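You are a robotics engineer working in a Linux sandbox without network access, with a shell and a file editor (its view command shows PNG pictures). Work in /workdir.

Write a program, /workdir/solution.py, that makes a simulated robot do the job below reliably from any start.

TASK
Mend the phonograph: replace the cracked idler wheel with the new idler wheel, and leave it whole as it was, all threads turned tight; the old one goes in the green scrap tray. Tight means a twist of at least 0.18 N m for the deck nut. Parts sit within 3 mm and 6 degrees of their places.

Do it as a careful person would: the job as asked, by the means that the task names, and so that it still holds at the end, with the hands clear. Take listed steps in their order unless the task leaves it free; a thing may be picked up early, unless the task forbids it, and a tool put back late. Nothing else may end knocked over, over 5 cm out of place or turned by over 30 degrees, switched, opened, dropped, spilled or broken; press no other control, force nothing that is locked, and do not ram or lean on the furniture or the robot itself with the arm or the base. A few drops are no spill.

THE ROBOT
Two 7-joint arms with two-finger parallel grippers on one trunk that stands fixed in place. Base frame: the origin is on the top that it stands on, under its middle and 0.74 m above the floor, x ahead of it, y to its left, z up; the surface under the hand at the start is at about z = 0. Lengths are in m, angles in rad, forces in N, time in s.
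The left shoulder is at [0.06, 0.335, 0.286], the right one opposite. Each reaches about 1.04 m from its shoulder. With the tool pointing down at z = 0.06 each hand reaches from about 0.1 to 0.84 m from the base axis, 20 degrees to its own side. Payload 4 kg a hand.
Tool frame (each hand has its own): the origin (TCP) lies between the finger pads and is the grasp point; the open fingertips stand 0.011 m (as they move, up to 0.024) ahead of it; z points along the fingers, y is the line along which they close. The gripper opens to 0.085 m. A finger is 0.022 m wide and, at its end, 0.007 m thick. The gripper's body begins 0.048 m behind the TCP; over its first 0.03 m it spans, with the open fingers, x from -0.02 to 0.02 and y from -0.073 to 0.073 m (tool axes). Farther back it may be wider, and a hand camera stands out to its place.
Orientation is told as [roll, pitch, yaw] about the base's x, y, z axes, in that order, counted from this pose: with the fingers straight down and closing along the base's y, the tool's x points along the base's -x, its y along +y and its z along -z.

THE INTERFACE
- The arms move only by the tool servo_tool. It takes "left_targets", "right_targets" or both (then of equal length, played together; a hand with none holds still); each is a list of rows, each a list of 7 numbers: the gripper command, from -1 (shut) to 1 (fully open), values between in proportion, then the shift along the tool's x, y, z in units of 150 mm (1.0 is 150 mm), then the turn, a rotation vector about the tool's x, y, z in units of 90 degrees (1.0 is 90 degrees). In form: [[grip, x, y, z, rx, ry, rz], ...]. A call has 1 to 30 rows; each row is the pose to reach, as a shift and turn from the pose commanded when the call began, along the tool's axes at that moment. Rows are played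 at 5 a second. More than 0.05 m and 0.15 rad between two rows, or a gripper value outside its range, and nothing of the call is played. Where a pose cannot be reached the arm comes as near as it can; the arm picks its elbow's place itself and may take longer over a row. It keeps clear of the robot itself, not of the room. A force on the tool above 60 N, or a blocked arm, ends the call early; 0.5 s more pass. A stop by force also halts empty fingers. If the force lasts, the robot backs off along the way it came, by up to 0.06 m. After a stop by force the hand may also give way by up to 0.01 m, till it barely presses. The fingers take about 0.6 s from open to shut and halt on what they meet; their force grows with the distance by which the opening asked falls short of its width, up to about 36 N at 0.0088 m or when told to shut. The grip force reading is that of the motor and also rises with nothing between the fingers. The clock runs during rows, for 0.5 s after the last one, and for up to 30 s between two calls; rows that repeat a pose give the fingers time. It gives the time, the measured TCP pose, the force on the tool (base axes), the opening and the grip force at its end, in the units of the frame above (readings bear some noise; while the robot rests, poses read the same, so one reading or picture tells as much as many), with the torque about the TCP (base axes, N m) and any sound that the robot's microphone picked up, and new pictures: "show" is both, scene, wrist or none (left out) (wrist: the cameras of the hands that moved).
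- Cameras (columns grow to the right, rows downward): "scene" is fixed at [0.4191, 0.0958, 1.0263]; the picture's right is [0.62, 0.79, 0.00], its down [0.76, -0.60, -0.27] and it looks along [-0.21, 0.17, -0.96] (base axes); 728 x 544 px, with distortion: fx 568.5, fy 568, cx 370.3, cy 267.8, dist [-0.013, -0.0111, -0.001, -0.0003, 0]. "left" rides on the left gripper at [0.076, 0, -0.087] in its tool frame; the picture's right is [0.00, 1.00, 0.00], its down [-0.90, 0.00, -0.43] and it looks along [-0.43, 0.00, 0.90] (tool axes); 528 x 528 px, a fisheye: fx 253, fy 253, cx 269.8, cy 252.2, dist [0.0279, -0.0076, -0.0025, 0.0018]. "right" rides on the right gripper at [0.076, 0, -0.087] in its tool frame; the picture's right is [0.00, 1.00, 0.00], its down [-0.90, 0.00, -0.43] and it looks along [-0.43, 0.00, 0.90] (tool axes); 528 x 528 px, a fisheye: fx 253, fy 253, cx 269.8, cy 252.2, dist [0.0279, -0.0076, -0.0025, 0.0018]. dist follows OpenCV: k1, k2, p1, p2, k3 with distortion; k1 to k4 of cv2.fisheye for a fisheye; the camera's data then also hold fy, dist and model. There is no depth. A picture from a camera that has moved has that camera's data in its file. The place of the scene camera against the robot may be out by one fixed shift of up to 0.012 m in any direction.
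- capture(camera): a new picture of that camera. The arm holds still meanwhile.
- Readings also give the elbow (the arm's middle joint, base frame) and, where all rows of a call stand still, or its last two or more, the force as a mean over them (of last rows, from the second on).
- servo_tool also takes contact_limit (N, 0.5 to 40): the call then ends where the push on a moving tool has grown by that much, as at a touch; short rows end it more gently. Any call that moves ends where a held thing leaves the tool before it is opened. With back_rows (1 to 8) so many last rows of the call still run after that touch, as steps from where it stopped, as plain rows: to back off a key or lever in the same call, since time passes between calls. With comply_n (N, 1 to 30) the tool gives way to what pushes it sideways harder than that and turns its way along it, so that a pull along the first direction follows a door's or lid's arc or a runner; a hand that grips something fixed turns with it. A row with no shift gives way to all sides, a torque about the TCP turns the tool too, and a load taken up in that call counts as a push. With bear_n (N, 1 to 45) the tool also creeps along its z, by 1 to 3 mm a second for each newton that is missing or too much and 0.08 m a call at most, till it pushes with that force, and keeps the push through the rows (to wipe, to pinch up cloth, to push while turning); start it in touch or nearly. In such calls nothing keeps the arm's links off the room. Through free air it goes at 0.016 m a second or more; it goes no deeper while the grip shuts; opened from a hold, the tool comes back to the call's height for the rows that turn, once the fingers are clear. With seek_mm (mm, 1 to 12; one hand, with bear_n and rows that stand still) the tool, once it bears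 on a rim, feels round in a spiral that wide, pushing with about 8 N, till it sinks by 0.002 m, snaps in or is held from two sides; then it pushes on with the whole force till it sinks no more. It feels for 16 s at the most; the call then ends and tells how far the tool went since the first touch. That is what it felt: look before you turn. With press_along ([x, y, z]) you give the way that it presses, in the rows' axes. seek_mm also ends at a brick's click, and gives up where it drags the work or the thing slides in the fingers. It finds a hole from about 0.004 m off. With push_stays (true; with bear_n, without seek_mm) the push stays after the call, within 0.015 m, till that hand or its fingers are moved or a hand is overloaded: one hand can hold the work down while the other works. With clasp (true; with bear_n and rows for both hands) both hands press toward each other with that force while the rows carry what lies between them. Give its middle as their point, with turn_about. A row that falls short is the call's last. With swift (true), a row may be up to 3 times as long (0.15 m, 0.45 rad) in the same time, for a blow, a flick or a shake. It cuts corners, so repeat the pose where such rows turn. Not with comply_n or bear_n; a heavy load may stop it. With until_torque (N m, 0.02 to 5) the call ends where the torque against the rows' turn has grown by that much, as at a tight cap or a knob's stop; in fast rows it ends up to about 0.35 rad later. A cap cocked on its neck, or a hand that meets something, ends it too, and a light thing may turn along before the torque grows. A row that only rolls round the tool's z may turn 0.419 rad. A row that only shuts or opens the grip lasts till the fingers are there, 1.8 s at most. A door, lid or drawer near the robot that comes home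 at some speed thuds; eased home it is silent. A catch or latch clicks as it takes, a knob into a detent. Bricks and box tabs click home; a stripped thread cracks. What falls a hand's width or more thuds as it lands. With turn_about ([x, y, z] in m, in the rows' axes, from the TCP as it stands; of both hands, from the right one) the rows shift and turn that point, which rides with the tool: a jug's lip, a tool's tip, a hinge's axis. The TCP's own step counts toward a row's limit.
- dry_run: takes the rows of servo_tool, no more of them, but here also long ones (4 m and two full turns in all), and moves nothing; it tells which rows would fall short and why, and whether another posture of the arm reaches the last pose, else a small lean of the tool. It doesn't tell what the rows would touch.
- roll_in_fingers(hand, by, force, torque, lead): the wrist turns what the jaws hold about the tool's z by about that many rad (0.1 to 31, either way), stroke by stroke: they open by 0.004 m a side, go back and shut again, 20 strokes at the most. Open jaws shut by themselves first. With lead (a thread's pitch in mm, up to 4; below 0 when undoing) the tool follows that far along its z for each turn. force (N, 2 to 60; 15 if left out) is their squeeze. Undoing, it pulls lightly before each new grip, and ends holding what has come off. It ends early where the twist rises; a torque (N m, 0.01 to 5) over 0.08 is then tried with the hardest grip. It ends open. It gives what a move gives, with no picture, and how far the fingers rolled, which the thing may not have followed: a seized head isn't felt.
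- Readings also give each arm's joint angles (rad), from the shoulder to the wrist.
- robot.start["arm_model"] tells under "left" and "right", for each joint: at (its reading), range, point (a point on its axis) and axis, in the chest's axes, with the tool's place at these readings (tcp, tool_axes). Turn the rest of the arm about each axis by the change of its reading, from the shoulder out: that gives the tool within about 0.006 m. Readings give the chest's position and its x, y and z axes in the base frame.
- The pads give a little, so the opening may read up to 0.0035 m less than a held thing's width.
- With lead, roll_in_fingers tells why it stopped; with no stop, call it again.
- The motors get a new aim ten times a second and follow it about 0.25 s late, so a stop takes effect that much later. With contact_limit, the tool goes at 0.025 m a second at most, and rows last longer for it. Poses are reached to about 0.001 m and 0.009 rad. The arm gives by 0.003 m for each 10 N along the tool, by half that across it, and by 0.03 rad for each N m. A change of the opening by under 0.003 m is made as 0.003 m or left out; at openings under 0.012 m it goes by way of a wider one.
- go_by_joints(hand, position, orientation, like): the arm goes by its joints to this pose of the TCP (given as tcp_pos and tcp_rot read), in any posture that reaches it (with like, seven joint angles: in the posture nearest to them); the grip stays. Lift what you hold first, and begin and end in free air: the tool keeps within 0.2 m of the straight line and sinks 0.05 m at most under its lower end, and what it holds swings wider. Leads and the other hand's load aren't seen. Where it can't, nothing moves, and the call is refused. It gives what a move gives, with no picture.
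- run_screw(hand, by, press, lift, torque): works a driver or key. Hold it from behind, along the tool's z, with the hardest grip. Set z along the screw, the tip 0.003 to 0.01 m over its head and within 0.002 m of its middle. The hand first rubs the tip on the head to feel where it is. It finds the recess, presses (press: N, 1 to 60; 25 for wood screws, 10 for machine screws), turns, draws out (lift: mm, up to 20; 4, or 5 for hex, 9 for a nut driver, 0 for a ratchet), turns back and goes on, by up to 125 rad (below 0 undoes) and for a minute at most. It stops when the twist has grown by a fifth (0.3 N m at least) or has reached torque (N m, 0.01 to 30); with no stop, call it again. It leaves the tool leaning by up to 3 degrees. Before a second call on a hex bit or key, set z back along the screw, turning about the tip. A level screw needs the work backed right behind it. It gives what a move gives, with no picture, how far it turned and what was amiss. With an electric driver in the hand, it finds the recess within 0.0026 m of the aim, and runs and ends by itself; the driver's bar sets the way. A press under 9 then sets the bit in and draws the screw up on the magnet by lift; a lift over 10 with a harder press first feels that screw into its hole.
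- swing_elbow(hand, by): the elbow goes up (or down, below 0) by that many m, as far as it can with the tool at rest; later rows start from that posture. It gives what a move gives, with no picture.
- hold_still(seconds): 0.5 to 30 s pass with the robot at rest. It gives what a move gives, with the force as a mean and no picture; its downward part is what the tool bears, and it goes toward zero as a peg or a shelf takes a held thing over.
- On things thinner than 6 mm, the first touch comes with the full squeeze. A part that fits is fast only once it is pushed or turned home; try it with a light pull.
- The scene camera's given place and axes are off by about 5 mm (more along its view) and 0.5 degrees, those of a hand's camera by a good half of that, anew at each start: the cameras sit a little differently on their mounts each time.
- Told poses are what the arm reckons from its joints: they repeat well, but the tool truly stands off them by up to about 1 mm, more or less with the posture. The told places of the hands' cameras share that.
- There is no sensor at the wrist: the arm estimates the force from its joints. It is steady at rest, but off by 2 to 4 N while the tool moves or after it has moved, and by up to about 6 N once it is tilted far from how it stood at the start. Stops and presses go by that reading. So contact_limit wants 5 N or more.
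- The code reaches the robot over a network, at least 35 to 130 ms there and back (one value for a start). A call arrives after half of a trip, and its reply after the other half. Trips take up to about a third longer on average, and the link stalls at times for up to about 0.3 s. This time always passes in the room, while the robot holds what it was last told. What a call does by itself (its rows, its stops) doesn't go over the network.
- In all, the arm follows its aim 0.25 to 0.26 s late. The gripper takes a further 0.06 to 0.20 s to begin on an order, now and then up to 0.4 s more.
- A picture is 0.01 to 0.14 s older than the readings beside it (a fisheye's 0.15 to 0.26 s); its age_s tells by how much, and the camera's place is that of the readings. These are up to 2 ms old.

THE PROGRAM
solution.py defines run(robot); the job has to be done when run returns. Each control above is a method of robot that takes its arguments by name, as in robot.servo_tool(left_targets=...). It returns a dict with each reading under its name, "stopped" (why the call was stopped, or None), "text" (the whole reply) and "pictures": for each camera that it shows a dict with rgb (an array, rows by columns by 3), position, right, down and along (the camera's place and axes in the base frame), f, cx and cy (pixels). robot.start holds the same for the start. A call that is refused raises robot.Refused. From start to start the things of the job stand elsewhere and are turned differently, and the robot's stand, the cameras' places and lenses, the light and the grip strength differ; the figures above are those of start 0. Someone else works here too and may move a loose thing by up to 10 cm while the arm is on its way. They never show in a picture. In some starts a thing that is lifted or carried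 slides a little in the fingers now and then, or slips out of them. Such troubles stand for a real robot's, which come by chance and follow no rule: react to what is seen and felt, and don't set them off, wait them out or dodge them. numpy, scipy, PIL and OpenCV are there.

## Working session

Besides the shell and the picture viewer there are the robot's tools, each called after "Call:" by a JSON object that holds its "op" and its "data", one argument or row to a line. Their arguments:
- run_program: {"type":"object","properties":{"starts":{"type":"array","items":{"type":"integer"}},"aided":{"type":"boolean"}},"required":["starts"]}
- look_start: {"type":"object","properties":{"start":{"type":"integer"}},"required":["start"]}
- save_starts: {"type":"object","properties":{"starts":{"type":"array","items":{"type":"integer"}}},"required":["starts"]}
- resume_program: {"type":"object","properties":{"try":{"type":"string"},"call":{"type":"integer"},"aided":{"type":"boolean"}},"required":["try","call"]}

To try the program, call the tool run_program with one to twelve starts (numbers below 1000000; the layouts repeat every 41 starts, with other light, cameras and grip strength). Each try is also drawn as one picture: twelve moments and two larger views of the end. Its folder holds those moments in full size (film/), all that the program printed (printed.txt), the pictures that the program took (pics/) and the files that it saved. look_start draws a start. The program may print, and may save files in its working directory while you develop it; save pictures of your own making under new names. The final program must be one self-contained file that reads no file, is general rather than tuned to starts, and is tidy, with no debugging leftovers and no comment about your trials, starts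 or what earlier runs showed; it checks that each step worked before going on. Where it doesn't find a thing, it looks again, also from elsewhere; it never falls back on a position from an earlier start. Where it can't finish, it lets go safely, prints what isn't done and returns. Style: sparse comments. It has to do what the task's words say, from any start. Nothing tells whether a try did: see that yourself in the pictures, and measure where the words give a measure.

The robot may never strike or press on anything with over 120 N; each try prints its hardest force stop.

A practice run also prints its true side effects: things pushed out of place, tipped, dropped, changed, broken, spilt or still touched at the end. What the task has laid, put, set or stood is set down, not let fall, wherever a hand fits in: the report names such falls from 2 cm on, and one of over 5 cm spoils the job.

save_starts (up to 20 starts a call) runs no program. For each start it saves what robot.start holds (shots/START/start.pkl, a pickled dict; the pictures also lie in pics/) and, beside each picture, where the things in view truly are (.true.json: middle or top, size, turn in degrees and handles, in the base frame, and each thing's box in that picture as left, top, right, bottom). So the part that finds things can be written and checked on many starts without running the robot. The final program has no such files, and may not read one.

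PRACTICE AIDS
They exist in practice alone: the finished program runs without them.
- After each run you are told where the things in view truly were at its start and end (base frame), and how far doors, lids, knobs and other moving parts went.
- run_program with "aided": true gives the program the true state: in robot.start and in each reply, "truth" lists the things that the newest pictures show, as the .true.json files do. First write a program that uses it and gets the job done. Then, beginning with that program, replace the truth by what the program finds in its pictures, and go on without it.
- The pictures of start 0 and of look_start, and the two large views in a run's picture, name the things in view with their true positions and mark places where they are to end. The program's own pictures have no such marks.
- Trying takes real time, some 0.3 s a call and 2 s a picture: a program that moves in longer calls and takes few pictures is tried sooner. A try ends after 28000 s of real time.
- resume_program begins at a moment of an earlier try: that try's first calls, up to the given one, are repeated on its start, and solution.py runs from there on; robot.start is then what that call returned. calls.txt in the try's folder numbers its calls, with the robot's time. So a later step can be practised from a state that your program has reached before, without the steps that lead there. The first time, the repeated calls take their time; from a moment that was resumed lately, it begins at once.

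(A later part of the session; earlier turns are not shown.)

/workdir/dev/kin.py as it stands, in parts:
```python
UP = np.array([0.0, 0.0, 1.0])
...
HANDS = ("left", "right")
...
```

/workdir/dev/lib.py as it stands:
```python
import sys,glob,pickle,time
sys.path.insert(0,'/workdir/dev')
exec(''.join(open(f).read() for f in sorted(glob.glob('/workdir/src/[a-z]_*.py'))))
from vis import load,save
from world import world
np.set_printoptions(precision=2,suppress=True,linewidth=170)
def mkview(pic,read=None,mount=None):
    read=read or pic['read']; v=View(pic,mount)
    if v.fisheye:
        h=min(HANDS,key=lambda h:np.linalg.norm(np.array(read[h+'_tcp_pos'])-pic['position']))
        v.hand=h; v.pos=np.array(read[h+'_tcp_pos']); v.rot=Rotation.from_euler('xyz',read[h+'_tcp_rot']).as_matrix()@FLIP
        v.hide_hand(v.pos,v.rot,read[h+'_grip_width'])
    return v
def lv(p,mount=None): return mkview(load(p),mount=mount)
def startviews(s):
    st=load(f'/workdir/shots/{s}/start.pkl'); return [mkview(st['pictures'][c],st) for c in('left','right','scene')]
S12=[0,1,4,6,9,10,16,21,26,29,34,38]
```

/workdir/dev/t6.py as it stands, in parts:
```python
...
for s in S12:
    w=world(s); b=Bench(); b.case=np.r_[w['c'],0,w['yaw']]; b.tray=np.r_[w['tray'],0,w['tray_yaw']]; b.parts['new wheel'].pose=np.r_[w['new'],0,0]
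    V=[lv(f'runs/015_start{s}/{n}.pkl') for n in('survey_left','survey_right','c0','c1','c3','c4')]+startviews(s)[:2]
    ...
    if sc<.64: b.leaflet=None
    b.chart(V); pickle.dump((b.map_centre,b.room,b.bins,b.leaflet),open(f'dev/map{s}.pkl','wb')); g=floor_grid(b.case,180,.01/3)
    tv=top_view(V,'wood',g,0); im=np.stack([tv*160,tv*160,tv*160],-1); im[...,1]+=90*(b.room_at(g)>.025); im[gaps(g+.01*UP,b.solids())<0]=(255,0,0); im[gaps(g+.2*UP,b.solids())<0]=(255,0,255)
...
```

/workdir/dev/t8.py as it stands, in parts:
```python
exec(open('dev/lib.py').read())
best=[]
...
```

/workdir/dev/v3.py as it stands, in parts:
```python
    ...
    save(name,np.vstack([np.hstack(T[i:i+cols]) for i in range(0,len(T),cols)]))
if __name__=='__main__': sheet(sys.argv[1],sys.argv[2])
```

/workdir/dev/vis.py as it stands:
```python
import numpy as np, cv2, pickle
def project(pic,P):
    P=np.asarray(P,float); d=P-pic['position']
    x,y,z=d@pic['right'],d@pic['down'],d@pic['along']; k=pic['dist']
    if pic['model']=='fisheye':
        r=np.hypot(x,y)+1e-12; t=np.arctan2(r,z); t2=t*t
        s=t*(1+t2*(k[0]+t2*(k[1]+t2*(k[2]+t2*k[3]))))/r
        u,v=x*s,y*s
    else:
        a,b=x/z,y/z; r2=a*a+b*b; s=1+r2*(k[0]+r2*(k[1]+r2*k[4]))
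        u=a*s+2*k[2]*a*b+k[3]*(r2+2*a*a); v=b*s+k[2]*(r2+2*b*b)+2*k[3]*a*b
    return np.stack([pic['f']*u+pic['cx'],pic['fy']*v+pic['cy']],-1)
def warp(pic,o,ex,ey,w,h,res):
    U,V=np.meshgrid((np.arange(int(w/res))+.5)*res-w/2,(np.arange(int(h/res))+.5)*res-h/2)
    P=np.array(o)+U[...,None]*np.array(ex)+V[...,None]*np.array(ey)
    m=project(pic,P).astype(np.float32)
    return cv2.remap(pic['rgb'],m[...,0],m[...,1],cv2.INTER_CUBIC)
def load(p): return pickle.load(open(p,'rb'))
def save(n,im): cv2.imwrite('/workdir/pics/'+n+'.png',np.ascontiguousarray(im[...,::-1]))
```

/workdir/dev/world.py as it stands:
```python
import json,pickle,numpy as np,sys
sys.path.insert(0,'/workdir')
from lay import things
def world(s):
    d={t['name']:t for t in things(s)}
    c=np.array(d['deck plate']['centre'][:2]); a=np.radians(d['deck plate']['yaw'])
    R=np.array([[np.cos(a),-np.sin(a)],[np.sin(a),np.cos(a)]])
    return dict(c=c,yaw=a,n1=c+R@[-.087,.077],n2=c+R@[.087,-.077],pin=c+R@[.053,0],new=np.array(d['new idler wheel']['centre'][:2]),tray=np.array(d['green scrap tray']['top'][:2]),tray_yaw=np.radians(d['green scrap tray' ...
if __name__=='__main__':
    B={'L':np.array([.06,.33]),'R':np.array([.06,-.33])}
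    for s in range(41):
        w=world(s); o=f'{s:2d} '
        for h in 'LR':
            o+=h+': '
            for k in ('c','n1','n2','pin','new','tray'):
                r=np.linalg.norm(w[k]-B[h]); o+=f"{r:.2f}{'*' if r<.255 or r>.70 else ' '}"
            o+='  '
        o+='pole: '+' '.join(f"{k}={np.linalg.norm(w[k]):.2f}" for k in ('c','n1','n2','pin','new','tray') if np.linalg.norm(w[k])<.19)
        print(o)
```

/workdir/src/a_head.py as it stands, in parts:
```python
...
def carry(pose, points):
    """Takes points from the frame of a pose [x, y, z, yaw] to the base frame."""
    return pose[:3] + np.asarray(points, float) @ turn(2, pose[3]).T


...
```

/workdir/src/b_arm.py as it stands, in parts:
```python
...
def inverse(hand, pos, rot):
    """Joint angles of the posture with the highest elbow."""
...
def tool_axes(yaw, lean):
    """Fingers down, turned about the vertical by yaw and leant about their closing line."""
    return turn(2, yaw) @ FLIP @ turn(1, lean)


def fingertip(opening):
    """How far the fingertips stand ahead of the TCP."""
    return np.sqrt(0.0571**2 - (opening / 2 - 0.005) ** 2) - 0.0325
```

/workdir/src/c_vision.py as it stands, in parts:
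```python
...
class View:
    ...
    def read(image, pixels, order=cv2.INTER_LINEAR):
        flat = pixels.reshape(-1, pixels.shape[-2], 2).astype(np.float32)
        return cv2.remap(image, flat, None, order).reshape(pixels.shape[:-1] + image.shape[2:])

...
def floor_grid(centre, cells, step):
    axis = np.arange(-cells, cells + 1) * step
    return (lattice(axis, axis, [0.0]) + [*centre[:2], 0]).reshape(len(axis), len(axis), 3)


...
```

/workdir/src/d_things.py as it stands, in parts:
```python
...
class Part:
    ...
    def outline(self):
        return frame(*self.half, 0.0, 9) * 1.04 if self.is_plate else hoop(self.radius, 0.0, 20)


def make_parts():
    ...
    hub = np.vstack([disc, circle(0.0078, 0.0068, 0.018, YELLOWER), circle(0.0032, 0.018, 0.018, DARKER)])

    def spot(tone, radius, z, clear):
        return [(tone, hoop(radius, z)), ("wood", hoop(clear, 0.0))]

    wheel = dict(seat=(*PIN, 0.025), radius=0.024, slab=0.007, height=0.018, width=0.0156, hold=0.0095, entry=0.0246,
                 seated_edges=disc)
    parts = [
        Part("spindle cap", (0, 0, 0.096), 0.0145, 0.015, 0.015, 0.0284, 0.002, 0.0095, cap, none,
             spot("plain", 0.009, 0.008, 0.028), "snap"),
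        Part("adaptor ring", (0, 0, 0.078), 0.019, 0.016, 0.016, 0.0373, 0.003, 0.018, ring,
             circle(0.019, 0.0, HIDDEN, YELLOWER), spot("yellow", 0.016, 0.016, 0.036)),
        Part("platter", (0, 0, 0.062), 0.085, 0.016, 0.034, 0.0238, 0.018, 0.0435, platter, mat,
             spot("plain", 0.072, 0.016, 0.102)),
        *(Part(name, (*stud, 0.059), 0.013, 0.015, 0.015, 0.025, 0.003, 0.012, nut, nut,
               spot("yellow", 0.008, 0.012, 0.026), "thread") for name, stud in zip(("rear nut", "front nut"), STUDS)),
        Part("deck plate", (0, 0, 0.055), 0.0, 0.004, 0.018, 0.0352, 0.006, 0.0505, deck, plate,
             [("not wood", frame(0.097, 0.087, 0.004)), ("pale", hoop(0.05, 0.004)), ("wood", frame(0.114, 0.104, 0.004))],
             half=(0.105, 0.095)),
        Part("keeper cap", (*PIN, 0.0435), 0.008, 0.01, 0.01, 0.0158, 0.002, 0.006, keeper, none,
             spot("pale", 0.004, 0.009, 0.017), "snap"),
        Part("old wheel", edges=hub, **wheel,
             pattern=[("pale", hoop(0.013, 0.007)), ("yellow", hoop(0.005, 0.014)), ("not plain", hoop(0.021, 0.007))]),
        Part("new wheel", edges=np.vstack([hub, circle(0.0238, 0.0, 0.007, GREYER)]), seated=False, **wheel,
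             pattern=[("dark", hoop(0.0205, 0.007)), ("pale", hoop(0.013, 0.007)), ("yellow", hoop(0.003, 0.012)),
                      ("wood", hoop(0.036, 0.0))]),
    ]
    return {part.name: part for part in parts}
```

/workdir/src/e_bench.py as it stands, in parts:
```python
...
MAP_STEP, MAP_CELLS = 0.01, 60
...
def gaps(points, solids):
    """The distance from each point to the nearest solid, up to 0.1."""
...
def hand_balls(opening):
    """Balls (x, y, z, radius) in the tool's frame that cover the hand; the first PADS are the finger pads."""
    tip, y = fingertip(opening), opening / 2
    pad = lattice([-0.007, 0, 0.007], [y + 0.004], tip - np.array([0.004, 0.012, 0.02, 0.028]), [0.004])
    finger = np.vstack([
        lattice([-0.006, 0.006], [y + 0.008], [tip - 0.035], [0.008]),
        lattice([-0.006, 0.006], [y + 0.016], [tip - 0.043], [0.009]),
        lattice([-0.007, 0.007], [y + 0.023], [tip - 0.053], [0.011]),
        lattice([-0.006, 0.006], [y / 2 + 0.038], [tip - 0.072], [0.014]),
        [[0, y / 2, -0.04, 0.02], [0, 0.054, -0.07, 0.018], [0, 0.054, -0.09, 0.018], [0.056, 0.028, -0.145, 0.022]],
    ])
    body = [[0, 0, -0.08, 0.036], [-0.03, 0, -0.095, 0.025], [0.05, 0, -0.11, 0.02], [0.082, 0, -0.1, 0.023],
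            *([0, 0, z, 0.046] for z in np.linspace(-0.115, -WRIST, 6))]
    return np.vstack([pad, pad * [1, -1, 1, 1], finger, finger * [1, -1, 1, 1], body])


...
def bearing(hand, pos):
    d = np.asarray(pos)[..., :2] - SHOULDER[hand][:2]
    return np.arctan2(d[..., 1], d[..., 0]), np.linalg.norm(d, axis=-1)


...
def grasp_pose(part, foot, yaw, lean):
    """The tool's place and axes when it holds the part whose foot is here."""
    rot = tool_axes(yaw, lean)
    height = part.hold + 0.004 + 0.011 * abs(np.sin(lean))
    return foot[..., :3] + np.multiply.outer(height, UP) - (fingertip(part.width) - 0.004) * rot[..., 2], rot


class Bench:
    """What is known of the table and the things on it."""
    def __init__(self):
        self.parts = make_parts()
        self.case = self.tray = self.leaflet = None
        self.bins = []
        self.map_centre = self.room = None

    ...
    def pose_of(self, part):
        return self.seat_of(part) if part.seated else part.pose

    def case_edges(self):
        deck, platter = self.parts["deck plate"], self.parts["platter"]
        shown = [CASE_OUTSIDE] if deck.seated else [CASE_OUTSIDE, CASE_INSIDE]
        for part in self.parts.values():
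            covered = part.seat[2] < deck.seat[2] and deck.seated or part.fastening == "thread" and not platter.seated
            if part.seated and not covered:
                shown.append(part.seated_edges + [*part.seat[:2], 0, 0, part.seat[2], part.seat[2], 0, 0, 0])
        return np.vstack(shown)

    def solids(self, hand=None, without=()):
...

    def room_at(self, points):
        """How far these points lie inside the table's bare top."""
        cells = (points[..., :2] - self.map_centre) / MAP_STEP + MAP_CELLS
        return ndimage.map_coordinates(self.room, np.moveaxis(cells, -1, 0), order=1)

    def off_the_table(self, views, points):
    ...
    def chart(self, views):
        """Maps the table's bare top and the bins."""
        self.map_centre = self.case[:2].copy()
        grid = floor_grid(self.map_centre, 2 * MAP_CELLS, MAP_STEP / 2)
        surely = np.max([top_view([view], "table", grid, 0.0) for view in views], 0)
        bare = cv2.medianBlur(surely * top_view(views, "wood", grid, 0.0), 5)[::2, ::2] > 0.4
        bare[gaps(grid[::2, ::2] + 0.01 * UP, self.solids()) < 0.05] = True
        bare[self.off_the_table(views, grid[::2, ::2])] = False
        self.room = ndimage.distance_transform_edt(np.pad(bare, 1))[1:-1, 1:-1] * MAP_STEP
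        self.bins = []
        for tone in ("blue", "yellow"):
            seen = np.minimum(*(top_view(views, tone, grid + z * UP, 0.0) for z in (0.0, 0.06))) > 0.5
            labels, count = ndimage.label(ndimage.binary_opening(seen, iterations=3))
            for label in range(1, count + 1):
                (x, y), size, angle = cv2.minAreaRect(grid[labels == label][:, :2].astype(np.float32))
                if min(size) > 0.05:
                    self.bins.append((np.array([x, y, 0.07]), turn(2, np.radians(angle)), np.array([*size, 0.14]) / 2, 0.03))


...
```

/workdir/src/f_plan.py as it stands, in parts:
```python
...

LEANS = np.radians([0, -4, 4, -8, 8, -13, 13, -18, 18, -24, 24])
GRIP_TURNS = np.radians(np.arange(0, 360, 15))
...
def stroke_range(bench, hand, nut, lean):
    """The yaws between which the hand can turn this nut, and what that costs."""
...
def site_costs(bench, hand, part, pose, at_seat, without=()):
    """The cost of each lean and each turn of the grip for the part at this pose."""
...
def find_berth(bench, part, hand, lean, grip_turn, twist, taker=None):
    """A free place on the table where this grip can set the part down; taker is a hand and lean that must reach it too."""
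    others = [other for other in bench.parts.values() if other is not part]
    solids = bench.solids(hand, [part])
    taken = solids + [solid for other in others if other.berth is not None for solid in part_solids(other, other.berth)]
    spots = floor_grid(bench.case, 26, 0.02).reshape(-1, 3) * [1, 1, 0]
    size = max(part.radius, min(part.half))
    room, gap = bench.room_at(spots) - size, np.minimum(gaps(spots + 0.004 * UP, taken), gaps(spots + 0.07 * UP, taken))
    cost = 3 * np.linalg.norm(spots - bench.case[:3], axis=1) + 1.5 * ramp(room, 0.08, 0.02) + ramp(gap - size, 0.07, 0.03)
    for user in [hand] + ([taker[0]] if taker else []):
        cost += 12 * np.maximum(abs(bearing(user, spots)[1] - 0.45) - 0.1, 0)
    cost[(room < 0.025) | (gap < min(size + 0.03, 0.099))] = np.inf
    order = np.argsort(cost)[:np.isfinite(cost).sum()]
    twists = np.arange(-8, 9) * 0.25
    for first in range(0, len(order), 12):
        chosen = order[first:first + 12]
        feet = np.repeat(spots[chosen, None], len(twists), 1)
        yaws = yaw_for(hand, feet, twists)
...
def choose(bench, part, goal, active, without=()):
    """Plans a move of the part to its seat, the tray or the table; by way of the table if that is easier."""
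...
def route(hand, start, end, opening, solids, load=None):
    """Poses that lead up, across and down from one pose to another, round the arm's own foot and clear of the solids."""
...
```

View /workdir/pics/a.png

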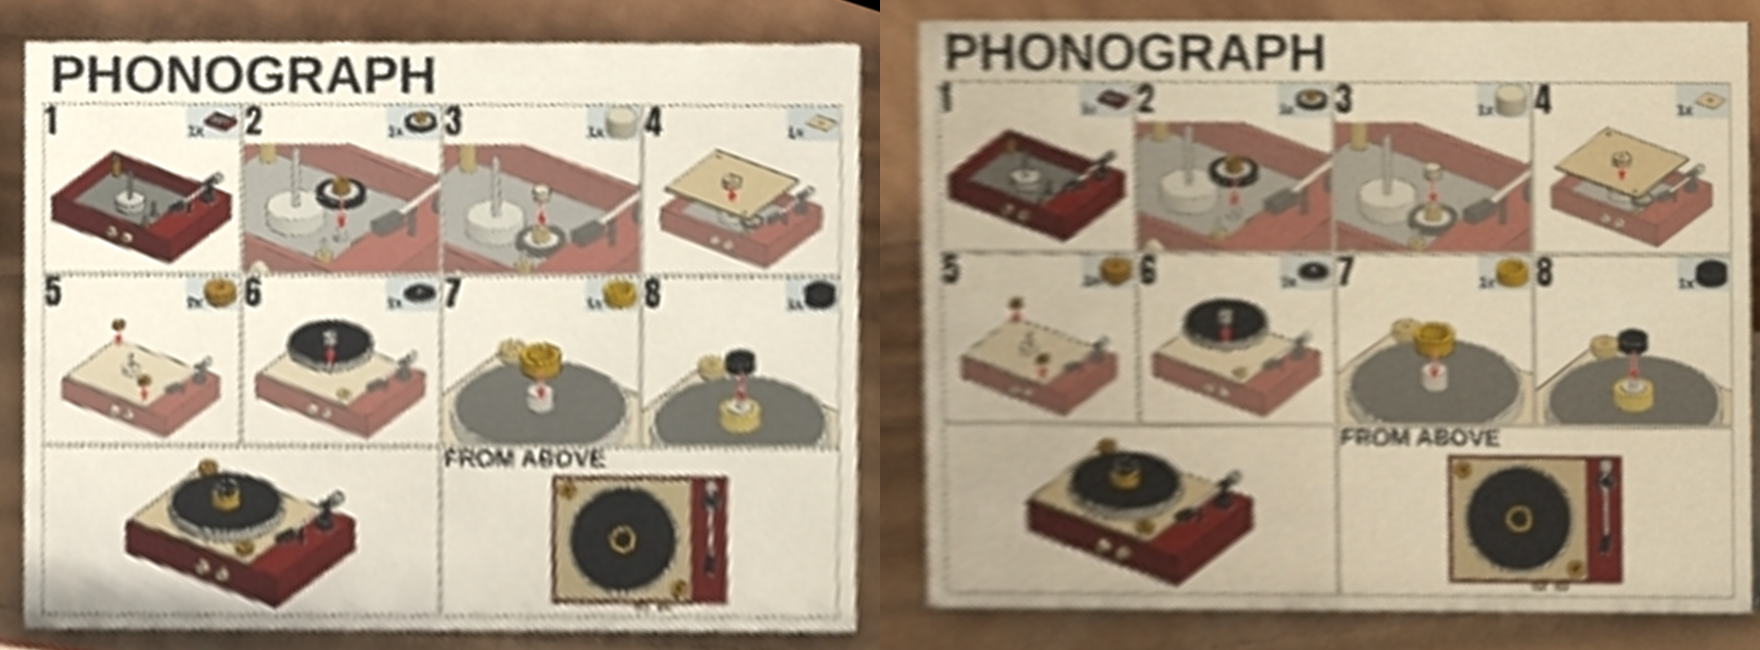

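```bash
cd /workdir; cat > dev/p1.py <<'E'
exec(open('dev/lib.py').read())
import os
def mkbench(s):
    w=world(s); b=Bench(); b.case=np.r_[w['c'],0,w['yaw']]; b.tray=np.r_[w['tray'],0,w['tray_yaw']]; b.parts['new wheel'].pose=np.r_[w['new'],0,0.3]
    if w['leaf']: b.leaflet=np.r_[w['leaf']['centre'][:2],0,np.radians(w['leaf']['yaw'])]
    if not os.path.exists(f'dev/map{s}.pkl'):
        b.chart(startviews(s)); pickle.dump((b.map_centre,b.room,b.bins,b.leaflet),open(f'dev/map{s}.pkl','wb'))
    b.map_centre,b.room,b.bins,b.leaflet=pickle.load(open(f'dev/map{s}.pkl','rb'))
    return b
OFF=["spindle cap","adaptor ring","platter","rear nut","front nut","deck plate","keeper cap"]
SEQ=[(n,'table') for n in OFF]+[('old wheel','tray'),('new wheel','seat')]+[(n,'seat') for n in OFF[::-1]]
def ready(h): return np.array([.36,.24*(1 if h=='left' else -1),.47]),tool_axes(-np.pi/2*(1 if h=='left' else -1),0)
def draw(b,s):
    g=floor_grid(b.case,180,.01/3); im=np.zeros(g.shape,np.uint8); im[...,1]+=(90*(b.room_at(g)>.005)).astype(np.uint8); im[gaps(g+.002*UP,b.solids())<0]=(255,0,0); im[gaps(g+.2*UP,b.solids())<0]=(255,0,255)
    im=np.ascontiguousarray(im[::-1,::-1]); cv2.putText(im,str(s),(5,25),0,0.8,(0,255,255),2); return im
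def sim(s):
    b=mkbench(s); t0=time.time(); active=min(HANDS,key=lambda h:abs(bearing(h,b.case)[1]-.45)); at=ready(active); out=[]; im=None; worst=0
    try:
        for n in ('deck plate','platter'):
            p=b.parts[n]; p.berth=choose(b,p,'table',active,[q for q in b.parts.values() if q.seated and q.seat[2]>p.seat[2]]).target
        for n,goal in SEQ:
            p=b.parts[n]
            for tries in range(4):
                t1=time.time(); plan=choose(b,p,goal,active); worst=max(worst,time.time()-t1)
                if plan.hand!=active:
                    if route(active,at,ready(active),.03,b.solids(active)) is None: out.append('!READY')
                    active=plan.hand; at=ready(active)
                pose=b.pose_of(p); g=grasp_pose(p,pose,pose[3]+plan.turn,plan.lean); e=grasp_pose(p,plan.target,plan.target[3]+plan.turn,plan.lean)
                tag=''
                if p.fastening=='thread':
                    if p.seated:
                        lo,hi,c=stroke_range(b,active,p,plan.lean); g=grasp_pose(p,pose,hi,plan.lean); tag=f'[{(hi-lo)/np.pi*180:.0f}]'
                    if plan.goal=='seat':
                        lo,hi,c=stroke_range(b,active,p,plan.lean); e=grasp_pose(p,plan.target,hi,plan.lean); tag=f'[{(hi-lo)/np.pi*180:.0f}]'
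                look=(g[0]+.05*UP,g[1])
                if route(active,at,look,p.opening,b.solids(active)) is None: tag+='!GO'
                load=(carry(pose,p.outline())-g[0])@g[1]
                if route(active,(g[0]+.03*UP,g[1]),(e[0]+.03*UP,e[1]),p.width,b.solids(active,[p]),load) is None: tag+='!CARRY'
                at=(e[0]+.05*UP,e[1]); p.seated=plan.goal=='seat'; p.pose=plan.target; p.berth=None
                out.append(f"{n[0]+n.split()[-1][0]}{active[0].upper()}{'' if plan.lean==0 else round(np.degrees(plan.lean))}{tag}{'*' if plan.goal!=goal else ''}")
                if plan.goal==goal: break
            else: out.append('!LOOP')
            if n=='old wheel': im=draw(b,s)
    except Trouble as ex: out.append('!!'+str(ex))
    print(s,' '.join(out),f'{time.time()-t0:.0f}s {worst:.1f}',flush=True)
    return im if im is not None else draw(b,s)
if __name__=='__main__':
    S=[int(a) for a in sys.argv[1:]] or range(41)
    T=[sim(s) for s in S]
    while len(T)%4: T.append(0*T[0])
    for k in range(0,len(T),12): save(f'p{S[k]}',np.vstack([np.hstack(T[i:i+4]) for i in range(k,min(k+12,len(T)),4)]))
E
time OMP_NUM_THREADS=1 python dev/p1.py 0 1 4 6 9 10 16 21 26 29 34 38
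```

```text
0 scR arR ppL rnL[180] fnL[180] dpL-13 kcL owL-13 nwL kcL dpL-13 fnL[180] rnL[180] ppL arR scR 7s 0.4
1 scR arR ppR rnR[180] fnR[180] dpR-13 kcR owL nwL-18!CARRY* nwL kcR dpR-13 fnR[180] rnR[180] ppR arR scR 7s 0.4
4 scR arR ppR-4 rnR[180] fnR[180] dpR-13 kcR owR nwL kcL dpL-13 fnR[180] rnR[180] ppR4 arR scR 8s 0.6
6 scL arL ppR rnR[180] fnL[180] dpL-13 kcL owR-4 nwR kcR dpR-13 fnL[180] rnL[180] ppR arL scL 9s 1.1
9 scR arR ppL-18 rnL[180] fnL[180] dpL-13 kcL owR nwL kcL dpL-13 fnL[180] rnL[180] ppR arR scR 10s 1.6
10 scR arR ppR rnR[180] fnR[180] dpR-13 kcR owR nwL-18* nwL kcR dpR-13 fnR[180] rnR[180] ppR arR scR 7s 0.4
16 !!no hand can take the deck plate and set it down 1s 0.0
21 scL arL ppR-4 rnR-24[90] fnR[180] dpR-13 kcL owL !!no hand can take the new wheel and set it down 8s 2.4
26 scL arL ppR rnR[90] fnR[180] dpR-13 kcR owR nwL kcL dpL13 fnR[180] rnR[90] ppR arL scL 8s 0.5
29 !!no hand can take the deck plate and set it down 4s 0.0
34 scR arR ppR rnL[180] fnR[45] dpL-13 kcR owR nwL-18* nwR kcR dpL-13 fnR[45] rnL[180] ppR arR scR 9s 1.4
38 scL arL ppL rnL[45] fnL[180] dpL-13 kcL owL nwL kcL dpL-13 fnL[180] rnL[45] ppL arL scL 7s 0.5
real	1m26.928s
user	1m25.402s
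sys	0m0.728s
```

```bash
cd /workdir; sed -i 's|\[\[0, y / 2, -0.04, 0.02\], |[[0, y / 2 + 0.018, -0.04, 0.012], |' src/e_bench.py; python dev/world.py; (OMP_NUM_THREADS=1 python dev/p1.py 1 16 21 29 > /tmp/o1 &  OMP_NUM_THREADS=1 python dev/p1.py 34 38 9 26 > /tmp/o2; wait); cat /tmp/o1 /tmp/o2
```

```text
 0 L: 0.29 0.25*0.35 0.28 0.42 0.20*  R: 0.54 0.45 0.63 0.59 0.24*0.79*  pole: new=0.10
 1 L: 0.65 0.76*0.54 0.61 0.71*0.44   R: 0.33 0.36 0.35 0.30 0.12*0.23*  pole: tray=0.13
 2 L: 0.55 0.63 0.48 0.49 0.60 0.30   R: 0.50 0.44 0.58 0.50 0.80*0.42   pole: 
 3 L: 0.39 0.51 0.28 0.35 0.61 0.34   R: 0.61 0.63 0.61 0.57 0.64 0.34   pole: tray=0.13
 4 L: 0.59 0.71*0.48 0.55 0.61 0.34   R: 0.52 0.54 0.51 0.48 0.73*0.58   pole: 
 5 L: 0.47 0.58 0.37 0.42 0.65 0.37   R: 0.52 0.49 0.57 0.50 0.68 0.31   pole: tray=0.15
 6 L: 0.49 0.46 0.54 0.54 0.16*0.74*  R: 0.30 0.42 0.18*0.26 0.51 0.26   pole: 
 7 L: 0.48 0.43 0.56 0.48 0.48 0.64   R: 0.31 0.26 0.38 0.36 0.18*0.59   pole: n1=0.18 new=0.16
 8 L: 0.48 0.59 0.38 0.43 0.65 0.18*  R: 0.69 0.70 0.70 0.65 0.67 0.63   pole: 
 9 L: 0.41 0.53 0.30 0.38 0.29 0.18*  R: 0.44 0.44 0.46 0.41 0.72*0.48   pole: tray=0.18
10 L: 0.35 0.24*0.46 0.40 0.58 0.55   R: 0.42 0.50 0.36 0.42 0.11*0.61   pole: 
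11 L: 0.48 0.41 0.56 0.48 0.26 0.60   R: 0.27 0.26 0.33 0.32 0.45 0.57   pole: n1=0.14
12 L: 0.50 0.47 0.55 0.55 0.38 0.83*  R: 0.27 0.38 0.15*0.23*0.44 0.26   pole: 
13 L: 0.52 0.62 0.42 0.47 0.74*0.27   R: 0.56 0.54 0.60 0.54 0.71*0.42   pole: tray=0.18
14 L: 0.43 0.53 0.36 0.38 0.68 0.41   R: 0.61 0.57 0.68 0.60 0.72*0.29   pole: 
15 L: 0.41 0.53 0.29 0.37 0.62 0.30   R: 0.51 0.52 0.52 0.48 0.68 0.37   pole: tray=0.13
16 L: 0.64 0.56 0.73*0.70 0.43 0.90*  R: 0.29 0.37 0.25*0.31 0.42 0.31   pole: 
17 L: 0.47 0.58 0.36 0.42 0.62 0.46   R: 0.61 0.61 0.63 0.58 0.53 0.31   pole: 
18 L: 0.50 0.61 0.39 0.47 0.67 0.27   R: 0.56 0.63 0.51 0.51 0.73*0.44   pole: 
19 L: 0.42 0.50 0.35 0.36 0.62 0.30   R: 0.60 0.53 0.67 0.59 0.72*0.39   pole: tray=0.16
20 L: 0.47 0.59 0.36 0.43 0.59 0.29   R: 0.58 0.61 0.58 0.54 0.46 0.39   pole: tray=0.15
21 L: 0.67 0.73*0.62 0.62 0.77*0.51   R: 0.22*0.15*0.32 0.23*0.12*0.16*  pole: tray=0.18
22 L: 0.54 0.48 0.61 0.59 0.35 0.80*  R: 0.29 0.40 0.19*0.27 0.43 0.26   pole: 
23 L: 0.57 0.68 0.45 0.54 0.68 0.35   R: 0.48 0.53 0.44 0.43 0.71*0.60   pole: 
24 L: 0.59 0.71*0.48 0.55 0.59 0.39   R: 0.49 0.52 0.48 0.44 0.71*0.58   pole: 
25 L: 0.48 0.60 0.37 0.45 0.63 0.20*  R: 0.42 0.45 0.42 0.38 0.61 0.47   pole: tray=0.18
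26 L: 0.38 0.28 0.49 0.41 0.49 0.55   R: 0.32 0.38 0.30 0.35 0.18*0.53   pole: n1=0.12 new=0.15
27 L: 0.49 0.48 0.54 0.54 0.54 0.79*  R: 0.32 0.43 0.20*0.28 0.13*0.23*  pole: 
28 L: 0.48 0.59 0.39 0.43 0.67 0.32   R: 0.56 0.54 0.61 0.54 0.84*0.38   pole: tray=0.18
29 L: 0.24*0.34 0.18*0.24*0.27 0.31   R: 0.70 0.80*0.60 0.65 0.90*0.39   pole: tray=0.19
30 L: 0.44 0.55 0.32 0.40 0.61 0.31   R: 0.63 0.68 0.60 0.58 0.78*0.37   pole: tray=0.14
31 L: 0.53 0.64 0.43 0.48 0.78*0.27   R: 0.56 0.54 0.60 0.54 0.69 0.40   pole: tray=0.14
32 L: 0.51 0.60 0.43 0.46 0.64 0.31   R: 0.50 0.45 0.56 0.49 0.79*0.38   pole: tray=0.15
33 L: 0.46 0.57 0.36 0.44 0.67 0.32   R: 0.57 0.64 0.51 0.51 0.51 0.37   pole: tray=0.15
34 L: 0.22*0.32 0.14*0.21*0.17*0.12*  R: 0.69 0.78*0.60 0.63 0.83*0.54   pole: 
35 L: 0.38 0.49 0.26 0.34 0.59 0.17*  R: 0.55 0.57 0.56 0.52 0.77*0.50   pole: 
36 L: 0.44 0.53 0.36 0.38 0.53 0.20*  R: 0.63 0.58 0.69 0.61 0.43 0.49   pole: 
37 L: 0.42 0.52 0.32 0.37 0.72*0.33   R: 0.66 0.65 0.69 0.63 0.78*0.36   pole: tray=0.16
38 L: 0.46 0.38 0.55 0.47 0.50 0.66   R: 0.25*0.28 0.28 0.29 0.18*0.45   pole: n1=0.10 new=0.16
39 L: 0.42 0.54 0.31 0.38 0.66 0.34   R: 0.66 0.68 0.66 0.62 0.55 0.38   pole: 
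40 L: 0.45 0.55 0.36 0.44 0.63 0.28   R: 0.58 0.67 0.51 0.53 0.47 0.42   pole: tray=0.19
1 scR arR ppR rnR[180] fnR[180] dpR kcR owL nwL-18!CARRY* nwL kcR dpR fnR[180] rnR[180] ppR arR scR 7s 0.4
16 !!no hand can take the deck plate and set it down 2s 0.0
21 scL arL ppR-4 rnR-24[90] fnR[180] dpL kcL owL !!no hand can take the new wheel and set it down 8s 2.6
29 !!no hand can take the deck plate and set it down 8s 0.0
34 scR arR ppL-4 rnL[180] fnR[45] dpR kcR owR nwL-18* nwR kcR dpR fnR[45] rnL[180] ppL-4 arR scR 10s 2.3
38 scL arL ppL rnL[45] fnL[180] dpL kcL owL nwL kcL dpL fnL[180] rnL[45] ppL arL scL 7s 0.5
9 scR arR ppL-18 rnL[180] fnL[180] dpL kcL owR nwL kcL dpL fnL[180] rnL[180] ppR arR scR 11s 1.7
26 scL arL ppL rnL[90] fnL[180] dpL kcL owL nwL kcL dpL fnL[180] rnL[90] ppL arL scL 8s 0.5
```

```bash
cd /workdir; python - <<'E'
p='src/e_bench.py'; s=open(p).read()
s=s.replace('''    height = part.hold + 0.004 + 0.011 * abs(np.sin(lean))
    return foot[..., :3] + np.multiply.outer(height, UP) - (fingertip(part.width) - 0.004) * rot[..., 2], rot
''','''    aside = 0.012 * np.sin(lean)
    height = part.hold + 0.004 * np.cos(lean) + (0.011 - abs(aside)) * abs(np.sin(lean))
    pinch = foot[..., :3] + np.multiply.outer(height, UP)
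    return pinch + np.asarray(aside)[..., None] * rot[..., 0] - (fingertip(part.width) - 0.004) * rot[..., 2], rot
''')
s=s.replace('''        self.map_centre = self.room = None''','''        self.map_centre = self.room = self.doubt = None''')
s=s.replace('''    def room_at(self, points):
        """How far these points lie inside the table's bare top."""
        cells = (points[..., :2] - self.map_centre) / MAP_STEP + MAP_CELLS
        return ndimage.map_coordinates(self.room, np.moveaxis(cells, -1, 0), order=1)
''','''    def look_up(self, chart, points):
        cells = (points[..., :2] - self.map_centre) / MAP_STEP + MAP_CELLS
        return ndimage.map_coordinates(chart, np.moveaxis(cells, -1, 0), order=1)
''')
s=s.replace('''        """Maps the table's bare top and the bins."""''','''        """Maps the bins, how far each place lies inside the table's rim, and where its wood did not show."""''')
s=s.replace('''        self.room = ndimage.distance_transform_edt(np.pad(bare, 1))[1:-1, 1:-1] * MAP_STEP
''','''        top = np.zeros(bare.shape, np.uint8)
        cv2.fillConvexPoly(top, cv2.convexHull(np.argwhere(ndimage.binary_opening(bare, iterations=4).T).astype(np.int32)), 1)
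        self.room = ndimage.distance_transform_edt(np.pad(top, 1))[1:-1, 1:-1] * MAP_STEP
        self.doubt = ndimage.gaussian_filter(1.0 - bare, 4)
''')
open(p,'w').write(s)
p='src/f_plan.py'; s=open(p).read()
s=s.replace("bench.room_at(","bench.look_up(bench.room, ").replace("-24, 24])","-24, 24, -30, 30, -36, 36])")
s=s.replace('''    for user in [hand]''','''    cost += 5 * bench.look_up(bench.doubt, spots)
    for user in [hand]''')
open(p,'w').write(s)
for p in ('dev/t6.py','dev/p1.py'):
    s=open(p).read().replace('b.room_at(','b.look_up(b.room,').replace('b.map_centre,b.room,','b.map_centre,b.room,b.doubt,'); open(p,'w').write(s)
E
rm dev/map*.pkl; python dev/t6.py >/dev/null; (OMP_NUM_THREADS=1 python dev/p1.py $(seq 0 19) > /tmp/o1 &  OMP_NUM_THREADS=1 python dev/p1.py $(seq 20 40) > /tmp/o2; wait); cat /tmp/o1 /tmp/o2
```

```text
0 scR arR ppL rnL[180] fnL[180] dpL kcL owL-13 nwL kcL dpL fnL[180] rnL[180] ppL arR scR 9s 0.6
1 scR arR ppR rnR[180] fnR[180] dpR kcR owL nwL-18!CARRY* nwL kcR dpR fnR[180] rnR[180] ppR arR scR 9s 0.6
2 scR arR ppR rnR[180] fnR[180] dpR kcR owR nwL kcL dpR fnR[180] rnR[180] ppR arR scR 9s 0.6
3 scL arL ppR rnR[180] fnR[180] dpL kcL owL nwL kcL dpL fnL[180] rnL[180] ppR arR scR 13s 2.7
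4 scR arR ppR-4 rnR[180] fnR[180] dpR kcR owR nwL kcL dpL fnR[180] rnR[180] ppR4 arR scR 11s 1.6
5 scL arL ppR rnR[180] fnR[180] dpL kcL owL nwL kcL dpL fnR[180] rnR[180] ppR arR scR 19s 3.6
6 scL arL ppR rnR[180] fnL[180] dpL kcL owR-4 nwR kcR dpR fnL[180] rnL[180] ppR arL scL 11s 1.3
7 scL arL ppL-4 rnL[180] fnL[180] dpR kcR owR nwL kcR dpR fnR[180] rnR[180] ppL-4 arL scL 10s 1.0
8 scL arL ppL rnL[180] fnL[180] dpL kcL owR nwR kcR dpR fnR[180] rnL[180] ppL arL scL 8s 0.6
9 scR arR ppR rnR[180] fnR[180] dpR kcR owR nwL !!no hand can take the keeper cap and set it down 5s 0.5
10 scR arR ppR rnR[180] fnR[180] dpR kcR owR nwL-24* nwL kcR dpR fnR[180] rnR[180] ppR arR scR 9s 0.6
11 !!no hand can take the platter and set it down 2s 0.0
12 scL arL ppR rnR[180] fnL[90] dpL kcL owL* owR nwL kcL dpL fnL[90] rnL[180] ppR arR scR 11s 1.0
13 scL arL ppL rnL[180] fnL[180] dpL kcL owL nwR4 kcL dpL fnL[180] rnL[180] ppL arL scL 9s 0.7
14 scL arL ppL rnL[180] fnL[180] dpL kcL owL nwL kcL dpL fnL[180] rnL[180] ppL arL scL 9s 0.6
15 scL arL ppL rnL[180] fnL[180] dpL kcL owL nwL kcL dpL fnL[180] rnL[180] ppL arL scL 9s 0.6
16 scR arR ppR rnR[180] fnR[180] dpR-13 kcR owR nwR kcR dpR-13 fnR[180] rnR[180] ppR arR scR 18s 3.9
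17 scL arL ppL rnL[180] fnL[180] dpL kcL owL nwL kcL dpL fnL[180] rnL[180] ppL arL scL 9s 0.6
18 scL arL ppL rnL[180] fnL[180] dpL kcL owL nwL kcL dpL fnL[180] rnL[180] ppL arL scL 8s 0.6
19 scL arL ppL8 rnL[180] fnL[90] dpL kcL owL nwL kcL dpL fnL[90] rnL[180] ppR4 arR scL 11s 1.1
20 scL arL ppL4 rnL[180] fnL[180] dpL kcL owL nwL kcL dpL fnL[180] rnL[180] ppR arL scL 11s 1.5
21 scL arL ppR-4 rnR-24[90] fnR[180] dpL kcL owL nwR-30* nwL kcL dpL fnR[180] rnR-24[90] ppR-4 arL scL 18s 4.8
22 scL arL ppL rnL[180] fnL[180] dpR kcR owR nwR kcR dpR fnL[180] rnL[180] ppL arL scL 11s 0.8
23 scR arR ppR rnR[180] fnR[180] dpR kcR owR nwL kcL dpL fnL[180] rnL[180] ppR arR scR 9s 0.6
24 scR arR ppR rnR[180] fnR[180] dpR kcR owR nwL kcR dpR fnR[180] rnR[180] ppR arR scR 9s 0.6
25 scR arR ppR rnR[180] fnR[180] dpR kcR owR nwR kcR dpR fnR[180] rnR[180] ppR arR scR 9s 0.6
26 scL arL ppL rnL[90] fnL[180] dpL kcL owL nwL kcL dpL fnL[180] rnL[90] ppL arL scL 10s 0.6
27 scL arL ppL rnL[180] fnL[90] dpL kcL owR-8 nwL kcL dpL fnL[90] rnL[180] ppL arL scL 10s 0.6
28 scL arL ppL rnL[180] fnL[180] dpL kcL owL nwL kcL dpL fnL[180] rnL[180] ppL arL scL 8s 0.6
29 scL arL ppL rnL[180] fnR[135] dpL-4 kcR owR nwL-4 kcR dpL-4 fnR[135] rnL[180] ppL arL scL 12s 3.8
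30 scL arL ppL rnL[180] fnL[180] dpL13 kcL owL nwL kcL dpL13 fnL[180] rnL[180] ppL arL scL 20s 4.8
31 scL arL ppL rnL[180] fnL[180] dpL kcL owL nwR kcR dpL fnL[180] rnL[180] ppL arL scL 9s 0.6
32 scR arR ppR rnR[180] fnR[180] dpR kcR owR nwL kcL dpR fnR[180] rnR[180] ppR arR scR 8s 0.6
33 scL arL ppL rnL[180] fnL[180] dpL kcL owL nwL kcL dpL fnL[180] rnL[180] ppL arL scL 9s 0.6
34 scR arR ppL-4 rnL[180] fnR[45] dpR kcR owR nwL-18* nwR kcR dpR fnR[45] rnL[180] ppL-4 arR scR 15s 4.7
35 scL arL ppL rnL[180] fnL[180] dpL kcL owR nwL kcL dpL fnL[180] rnL[180] ppL arL scL 9s 0.6
36 scL arL ppL rnL[180] fnL[180] dpL kcL owR nwR kcR dpL fnL[180] rnL[180] ppL arL scL 8s 0.6
37 scL arL ppL rnL[180] fnL[180] dpL kcL owL nwL4 kcL dpL fnL[180] rnL[180] ppL arL scL 9s 0.6
38 scL arL ppL rnL[45] fnL[180] dpL kcL owL nwL kcL dpL fnL[180] rnL[45] ppL arL scL 9s 0.6
39 scL arL ppL rnL[180] fnL[180] dpL kcL owL nwL kcL dpL fnL[180] rnL[180] ppL arL scL 9s 0.6
40 scL arL ppL rnL[180] fnL[180] dpL kcL owL nwL kcL dpL fnL[180] rnL[180] ppL arL scL 8s 0.6
```

```bash
cd /workdir; ls pics; grep -n "aside" src/e_bench.py
```

```text
a.png
id0.png
id1.png
id2.png
lay.png
m0.png
m1.png
m2.png
m3.png
p0.png
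p1.png
p12.png
p20.png
p32.png
p34.png
sv0.png
sv1.png
sv2.png
88:    aside = 0.012 * np.sin(lean)
89:    height = part.hold + 0.004 * np.cos(lean) + (0.011 - abs(aside)) * abs(np.sin(lean))
91:    return pinch + np.asarray(aside)[..., None] * rot[..., 0] - (fingertip(part.width) - 0.004) * rot[..., 2], rot
```

View /workdir/pics/p0.png

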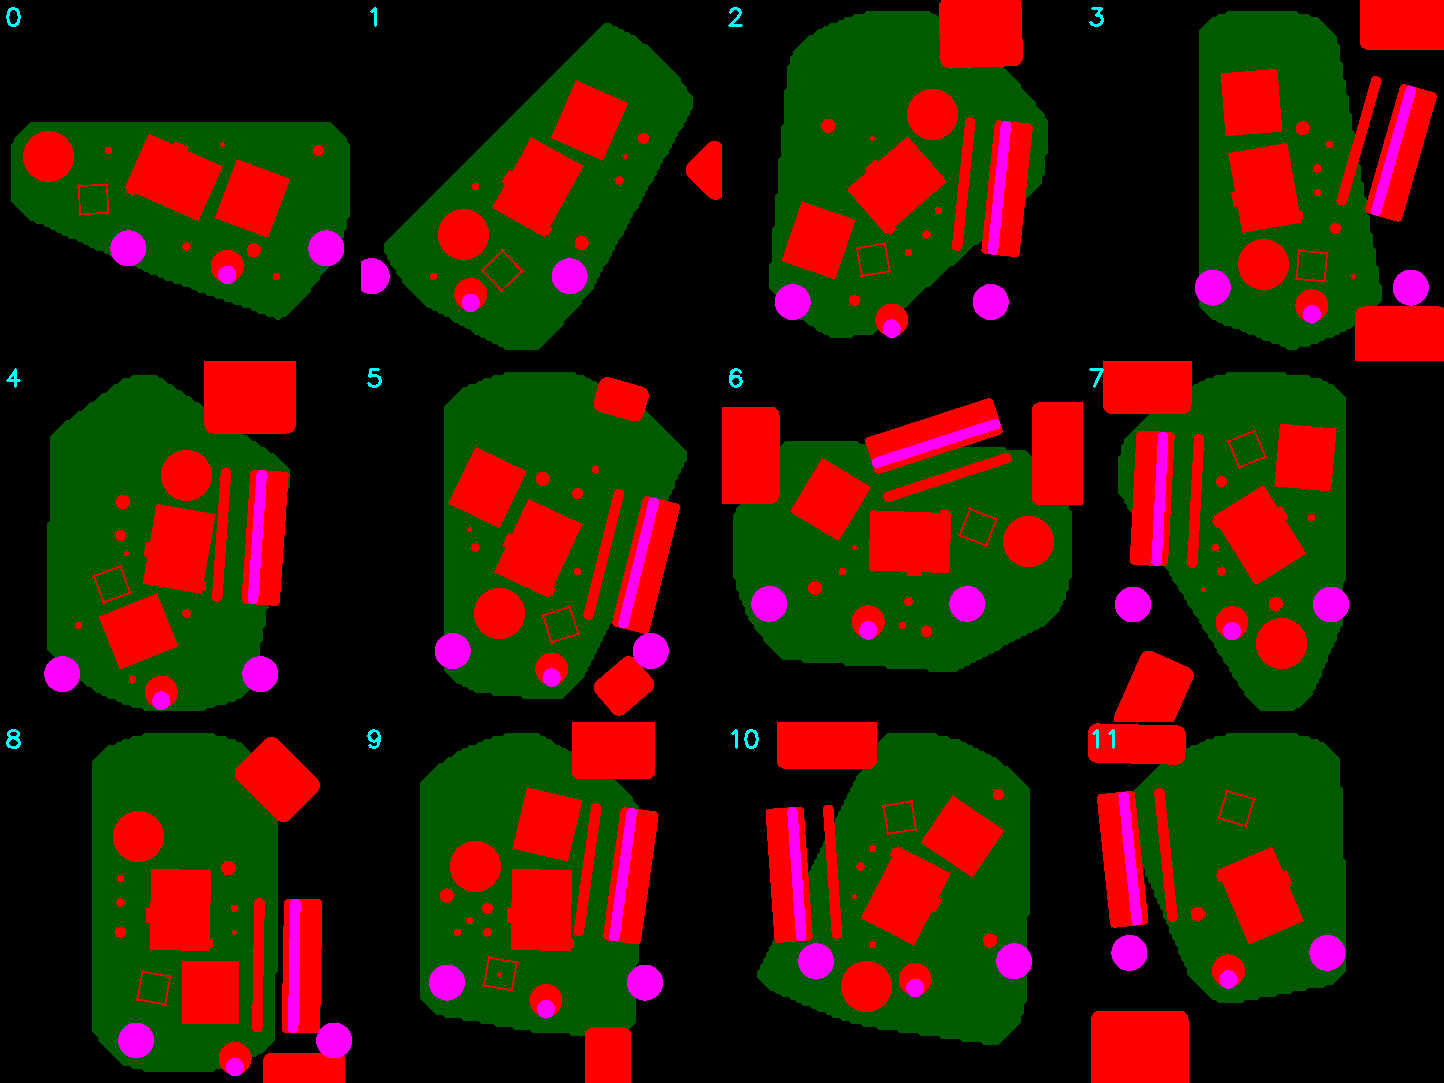

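```bash
cd /workdir; cat > dev/p2.py <<'E'
import sys; sys.argv=['x']; __name__='m'
exec(open('dev/p1.py').read())
b=mkbench(1); p=b.parts['new wheel']; b.parts['old wheel'].seated=False; b.parts['old wheel'].pose=b.tray+[0,0,.004,0]
for n in OFF: b.parts[n].seated=False; b.parts[n].pose=np.array([2.,2,0,0])
for h in HANDS:
    c=site_costs(b,h,p,p.pose,False); print(h,c.min(1))
plan=choose(b,p,'seat','left'); print(plan)
g=grasp_pose(p,p.pose,p.pose[3]+plan.turn,plan.lean); e=grasp_pose(p,plan.target,plan.target[3]+plan.turn,plan.lean)
print(g[0],inverse(plan.hand,*g),e[0],inverse(plan.hand,*e))
b=mkbench(9)
E
python dev/p2.py; python - <<'E'
import pickle
st=pickle.load(open('/workdir/shots/3/start.pkl','rb'))
for h in ('left','right'): print([j['range'] for j in st['arm_model'][h]['joints']] if 'joints' in st['arm_model'][h] else st['arm_model'][h])
E
```

```text
left [ inf  inf  inf  inf  inf 3.9   inf 3.7   inf 3.73 4.67 5.26 4.68 7.13 5.36]
right [ inf  inf  inf  inf  inf  inf  inf  inf  inf  inf  inf 4.42  inf 4.6   inf]
Plan(hand='left', lean=np.float64(-0.3141592653589793), turn=np.float64(3.4033920413889427), target=array([ 0.28,  0.02,  0.  , -5.74]), goal='table')
[ 0.17 -0.37  0.04] [ 1.28  1.16  0.    0.81 -0.34  1.11 -1.7 ] [0.28 0.03 0.04] [ 0.69  0.65  0.    2.11 -0.68  0.51 -0.87]
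{'at': [1.40726, -0.18204, 1.09973, 1.71775, 0.16144, 1.50762, 2.81626], 'range': [[-3.05433, 3.05433], [-2.19911, 2.19911], [-3.05433, 3.05433], [0.03491, 2.53073], [-3.05433, 3.05433], [-2.04204, 2.04204], [-3.05433, 3.05433]], 'point': [[0.06, 0.33, -0.1283], [0.0653, 0.3309, 0.0], [0.0654, 0.3695, 0.2069], [0.0572, 0.4011, 0.4149], [0.2525, 0.3288, 0.4028], [0.3526, 0.2949, 0.3962], [0.3526, 0.2946, 0.2287]], 'axis': [[0.0, 0.0, -1.0], [0.9866, 0.1629, 0.0], [-0.0295, 0.1786, 0.9835], [0.3051, 0.9386, -0.1613], [0.9459, -0.3182, -0.0628], [0.3188, 0.9478, -0.0008], [0.0001, -0.0009, -1.0]], 'slides': [False, False, False, False, False, False, False], 'tcp': [0.3526, 0.2944, 0.0867], 'tool_axes': [[-1.0, -0.0009, -0.0001], [-0.0009, 1.0, -0.0009], [0.0001, -0.0009, -1.0]]}
{'at': [0.76864, 0.30369, 0.00506, 1.38178, -0.00227, 1.45613, 2.37801], 'range': [[-3.05433, 3.05433], [-2.19911, 2.19911], [-3.05433, 3.05433], [0.03491, 2.53073], [-3.05433, 3.05433], [-2.04204, 2.04204], [-3.05433, 3.05433]], 'point': [[0.06, -0.33, -0.1283], [0.0637, -0.3339, 0.0], [0.1134, -0.2947, 0.2008], [0.1542, -0.2464, 0.4015], [0.2994, -0.0986, 0.3776], [0.3753, -0.0257, 0.3655], [0.3751, -0.0255, 0.1981]], 'axis': [[0.0, 0.0, 1.0], [-0.6951, 0.7189, 0.0], [-0.215, -0.2079, -0.9542], [-0.6917, 0.7222, -0.0015], [-0.7176, -0.687, 0.1145], [-0.6915, 0.7224, 0.0007], [0.0005, -0.0005, 1.0]], 'slides': [False, False, False, False, False, False, False], 'tcp': [0.375, -0.0254, 0.056], 'tool_axes': [[-1.0, 0.0001, 0.0005], [0.0001, 1.0, 0.0005], [-0.0005, 0.0005, -1.0]]}
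```

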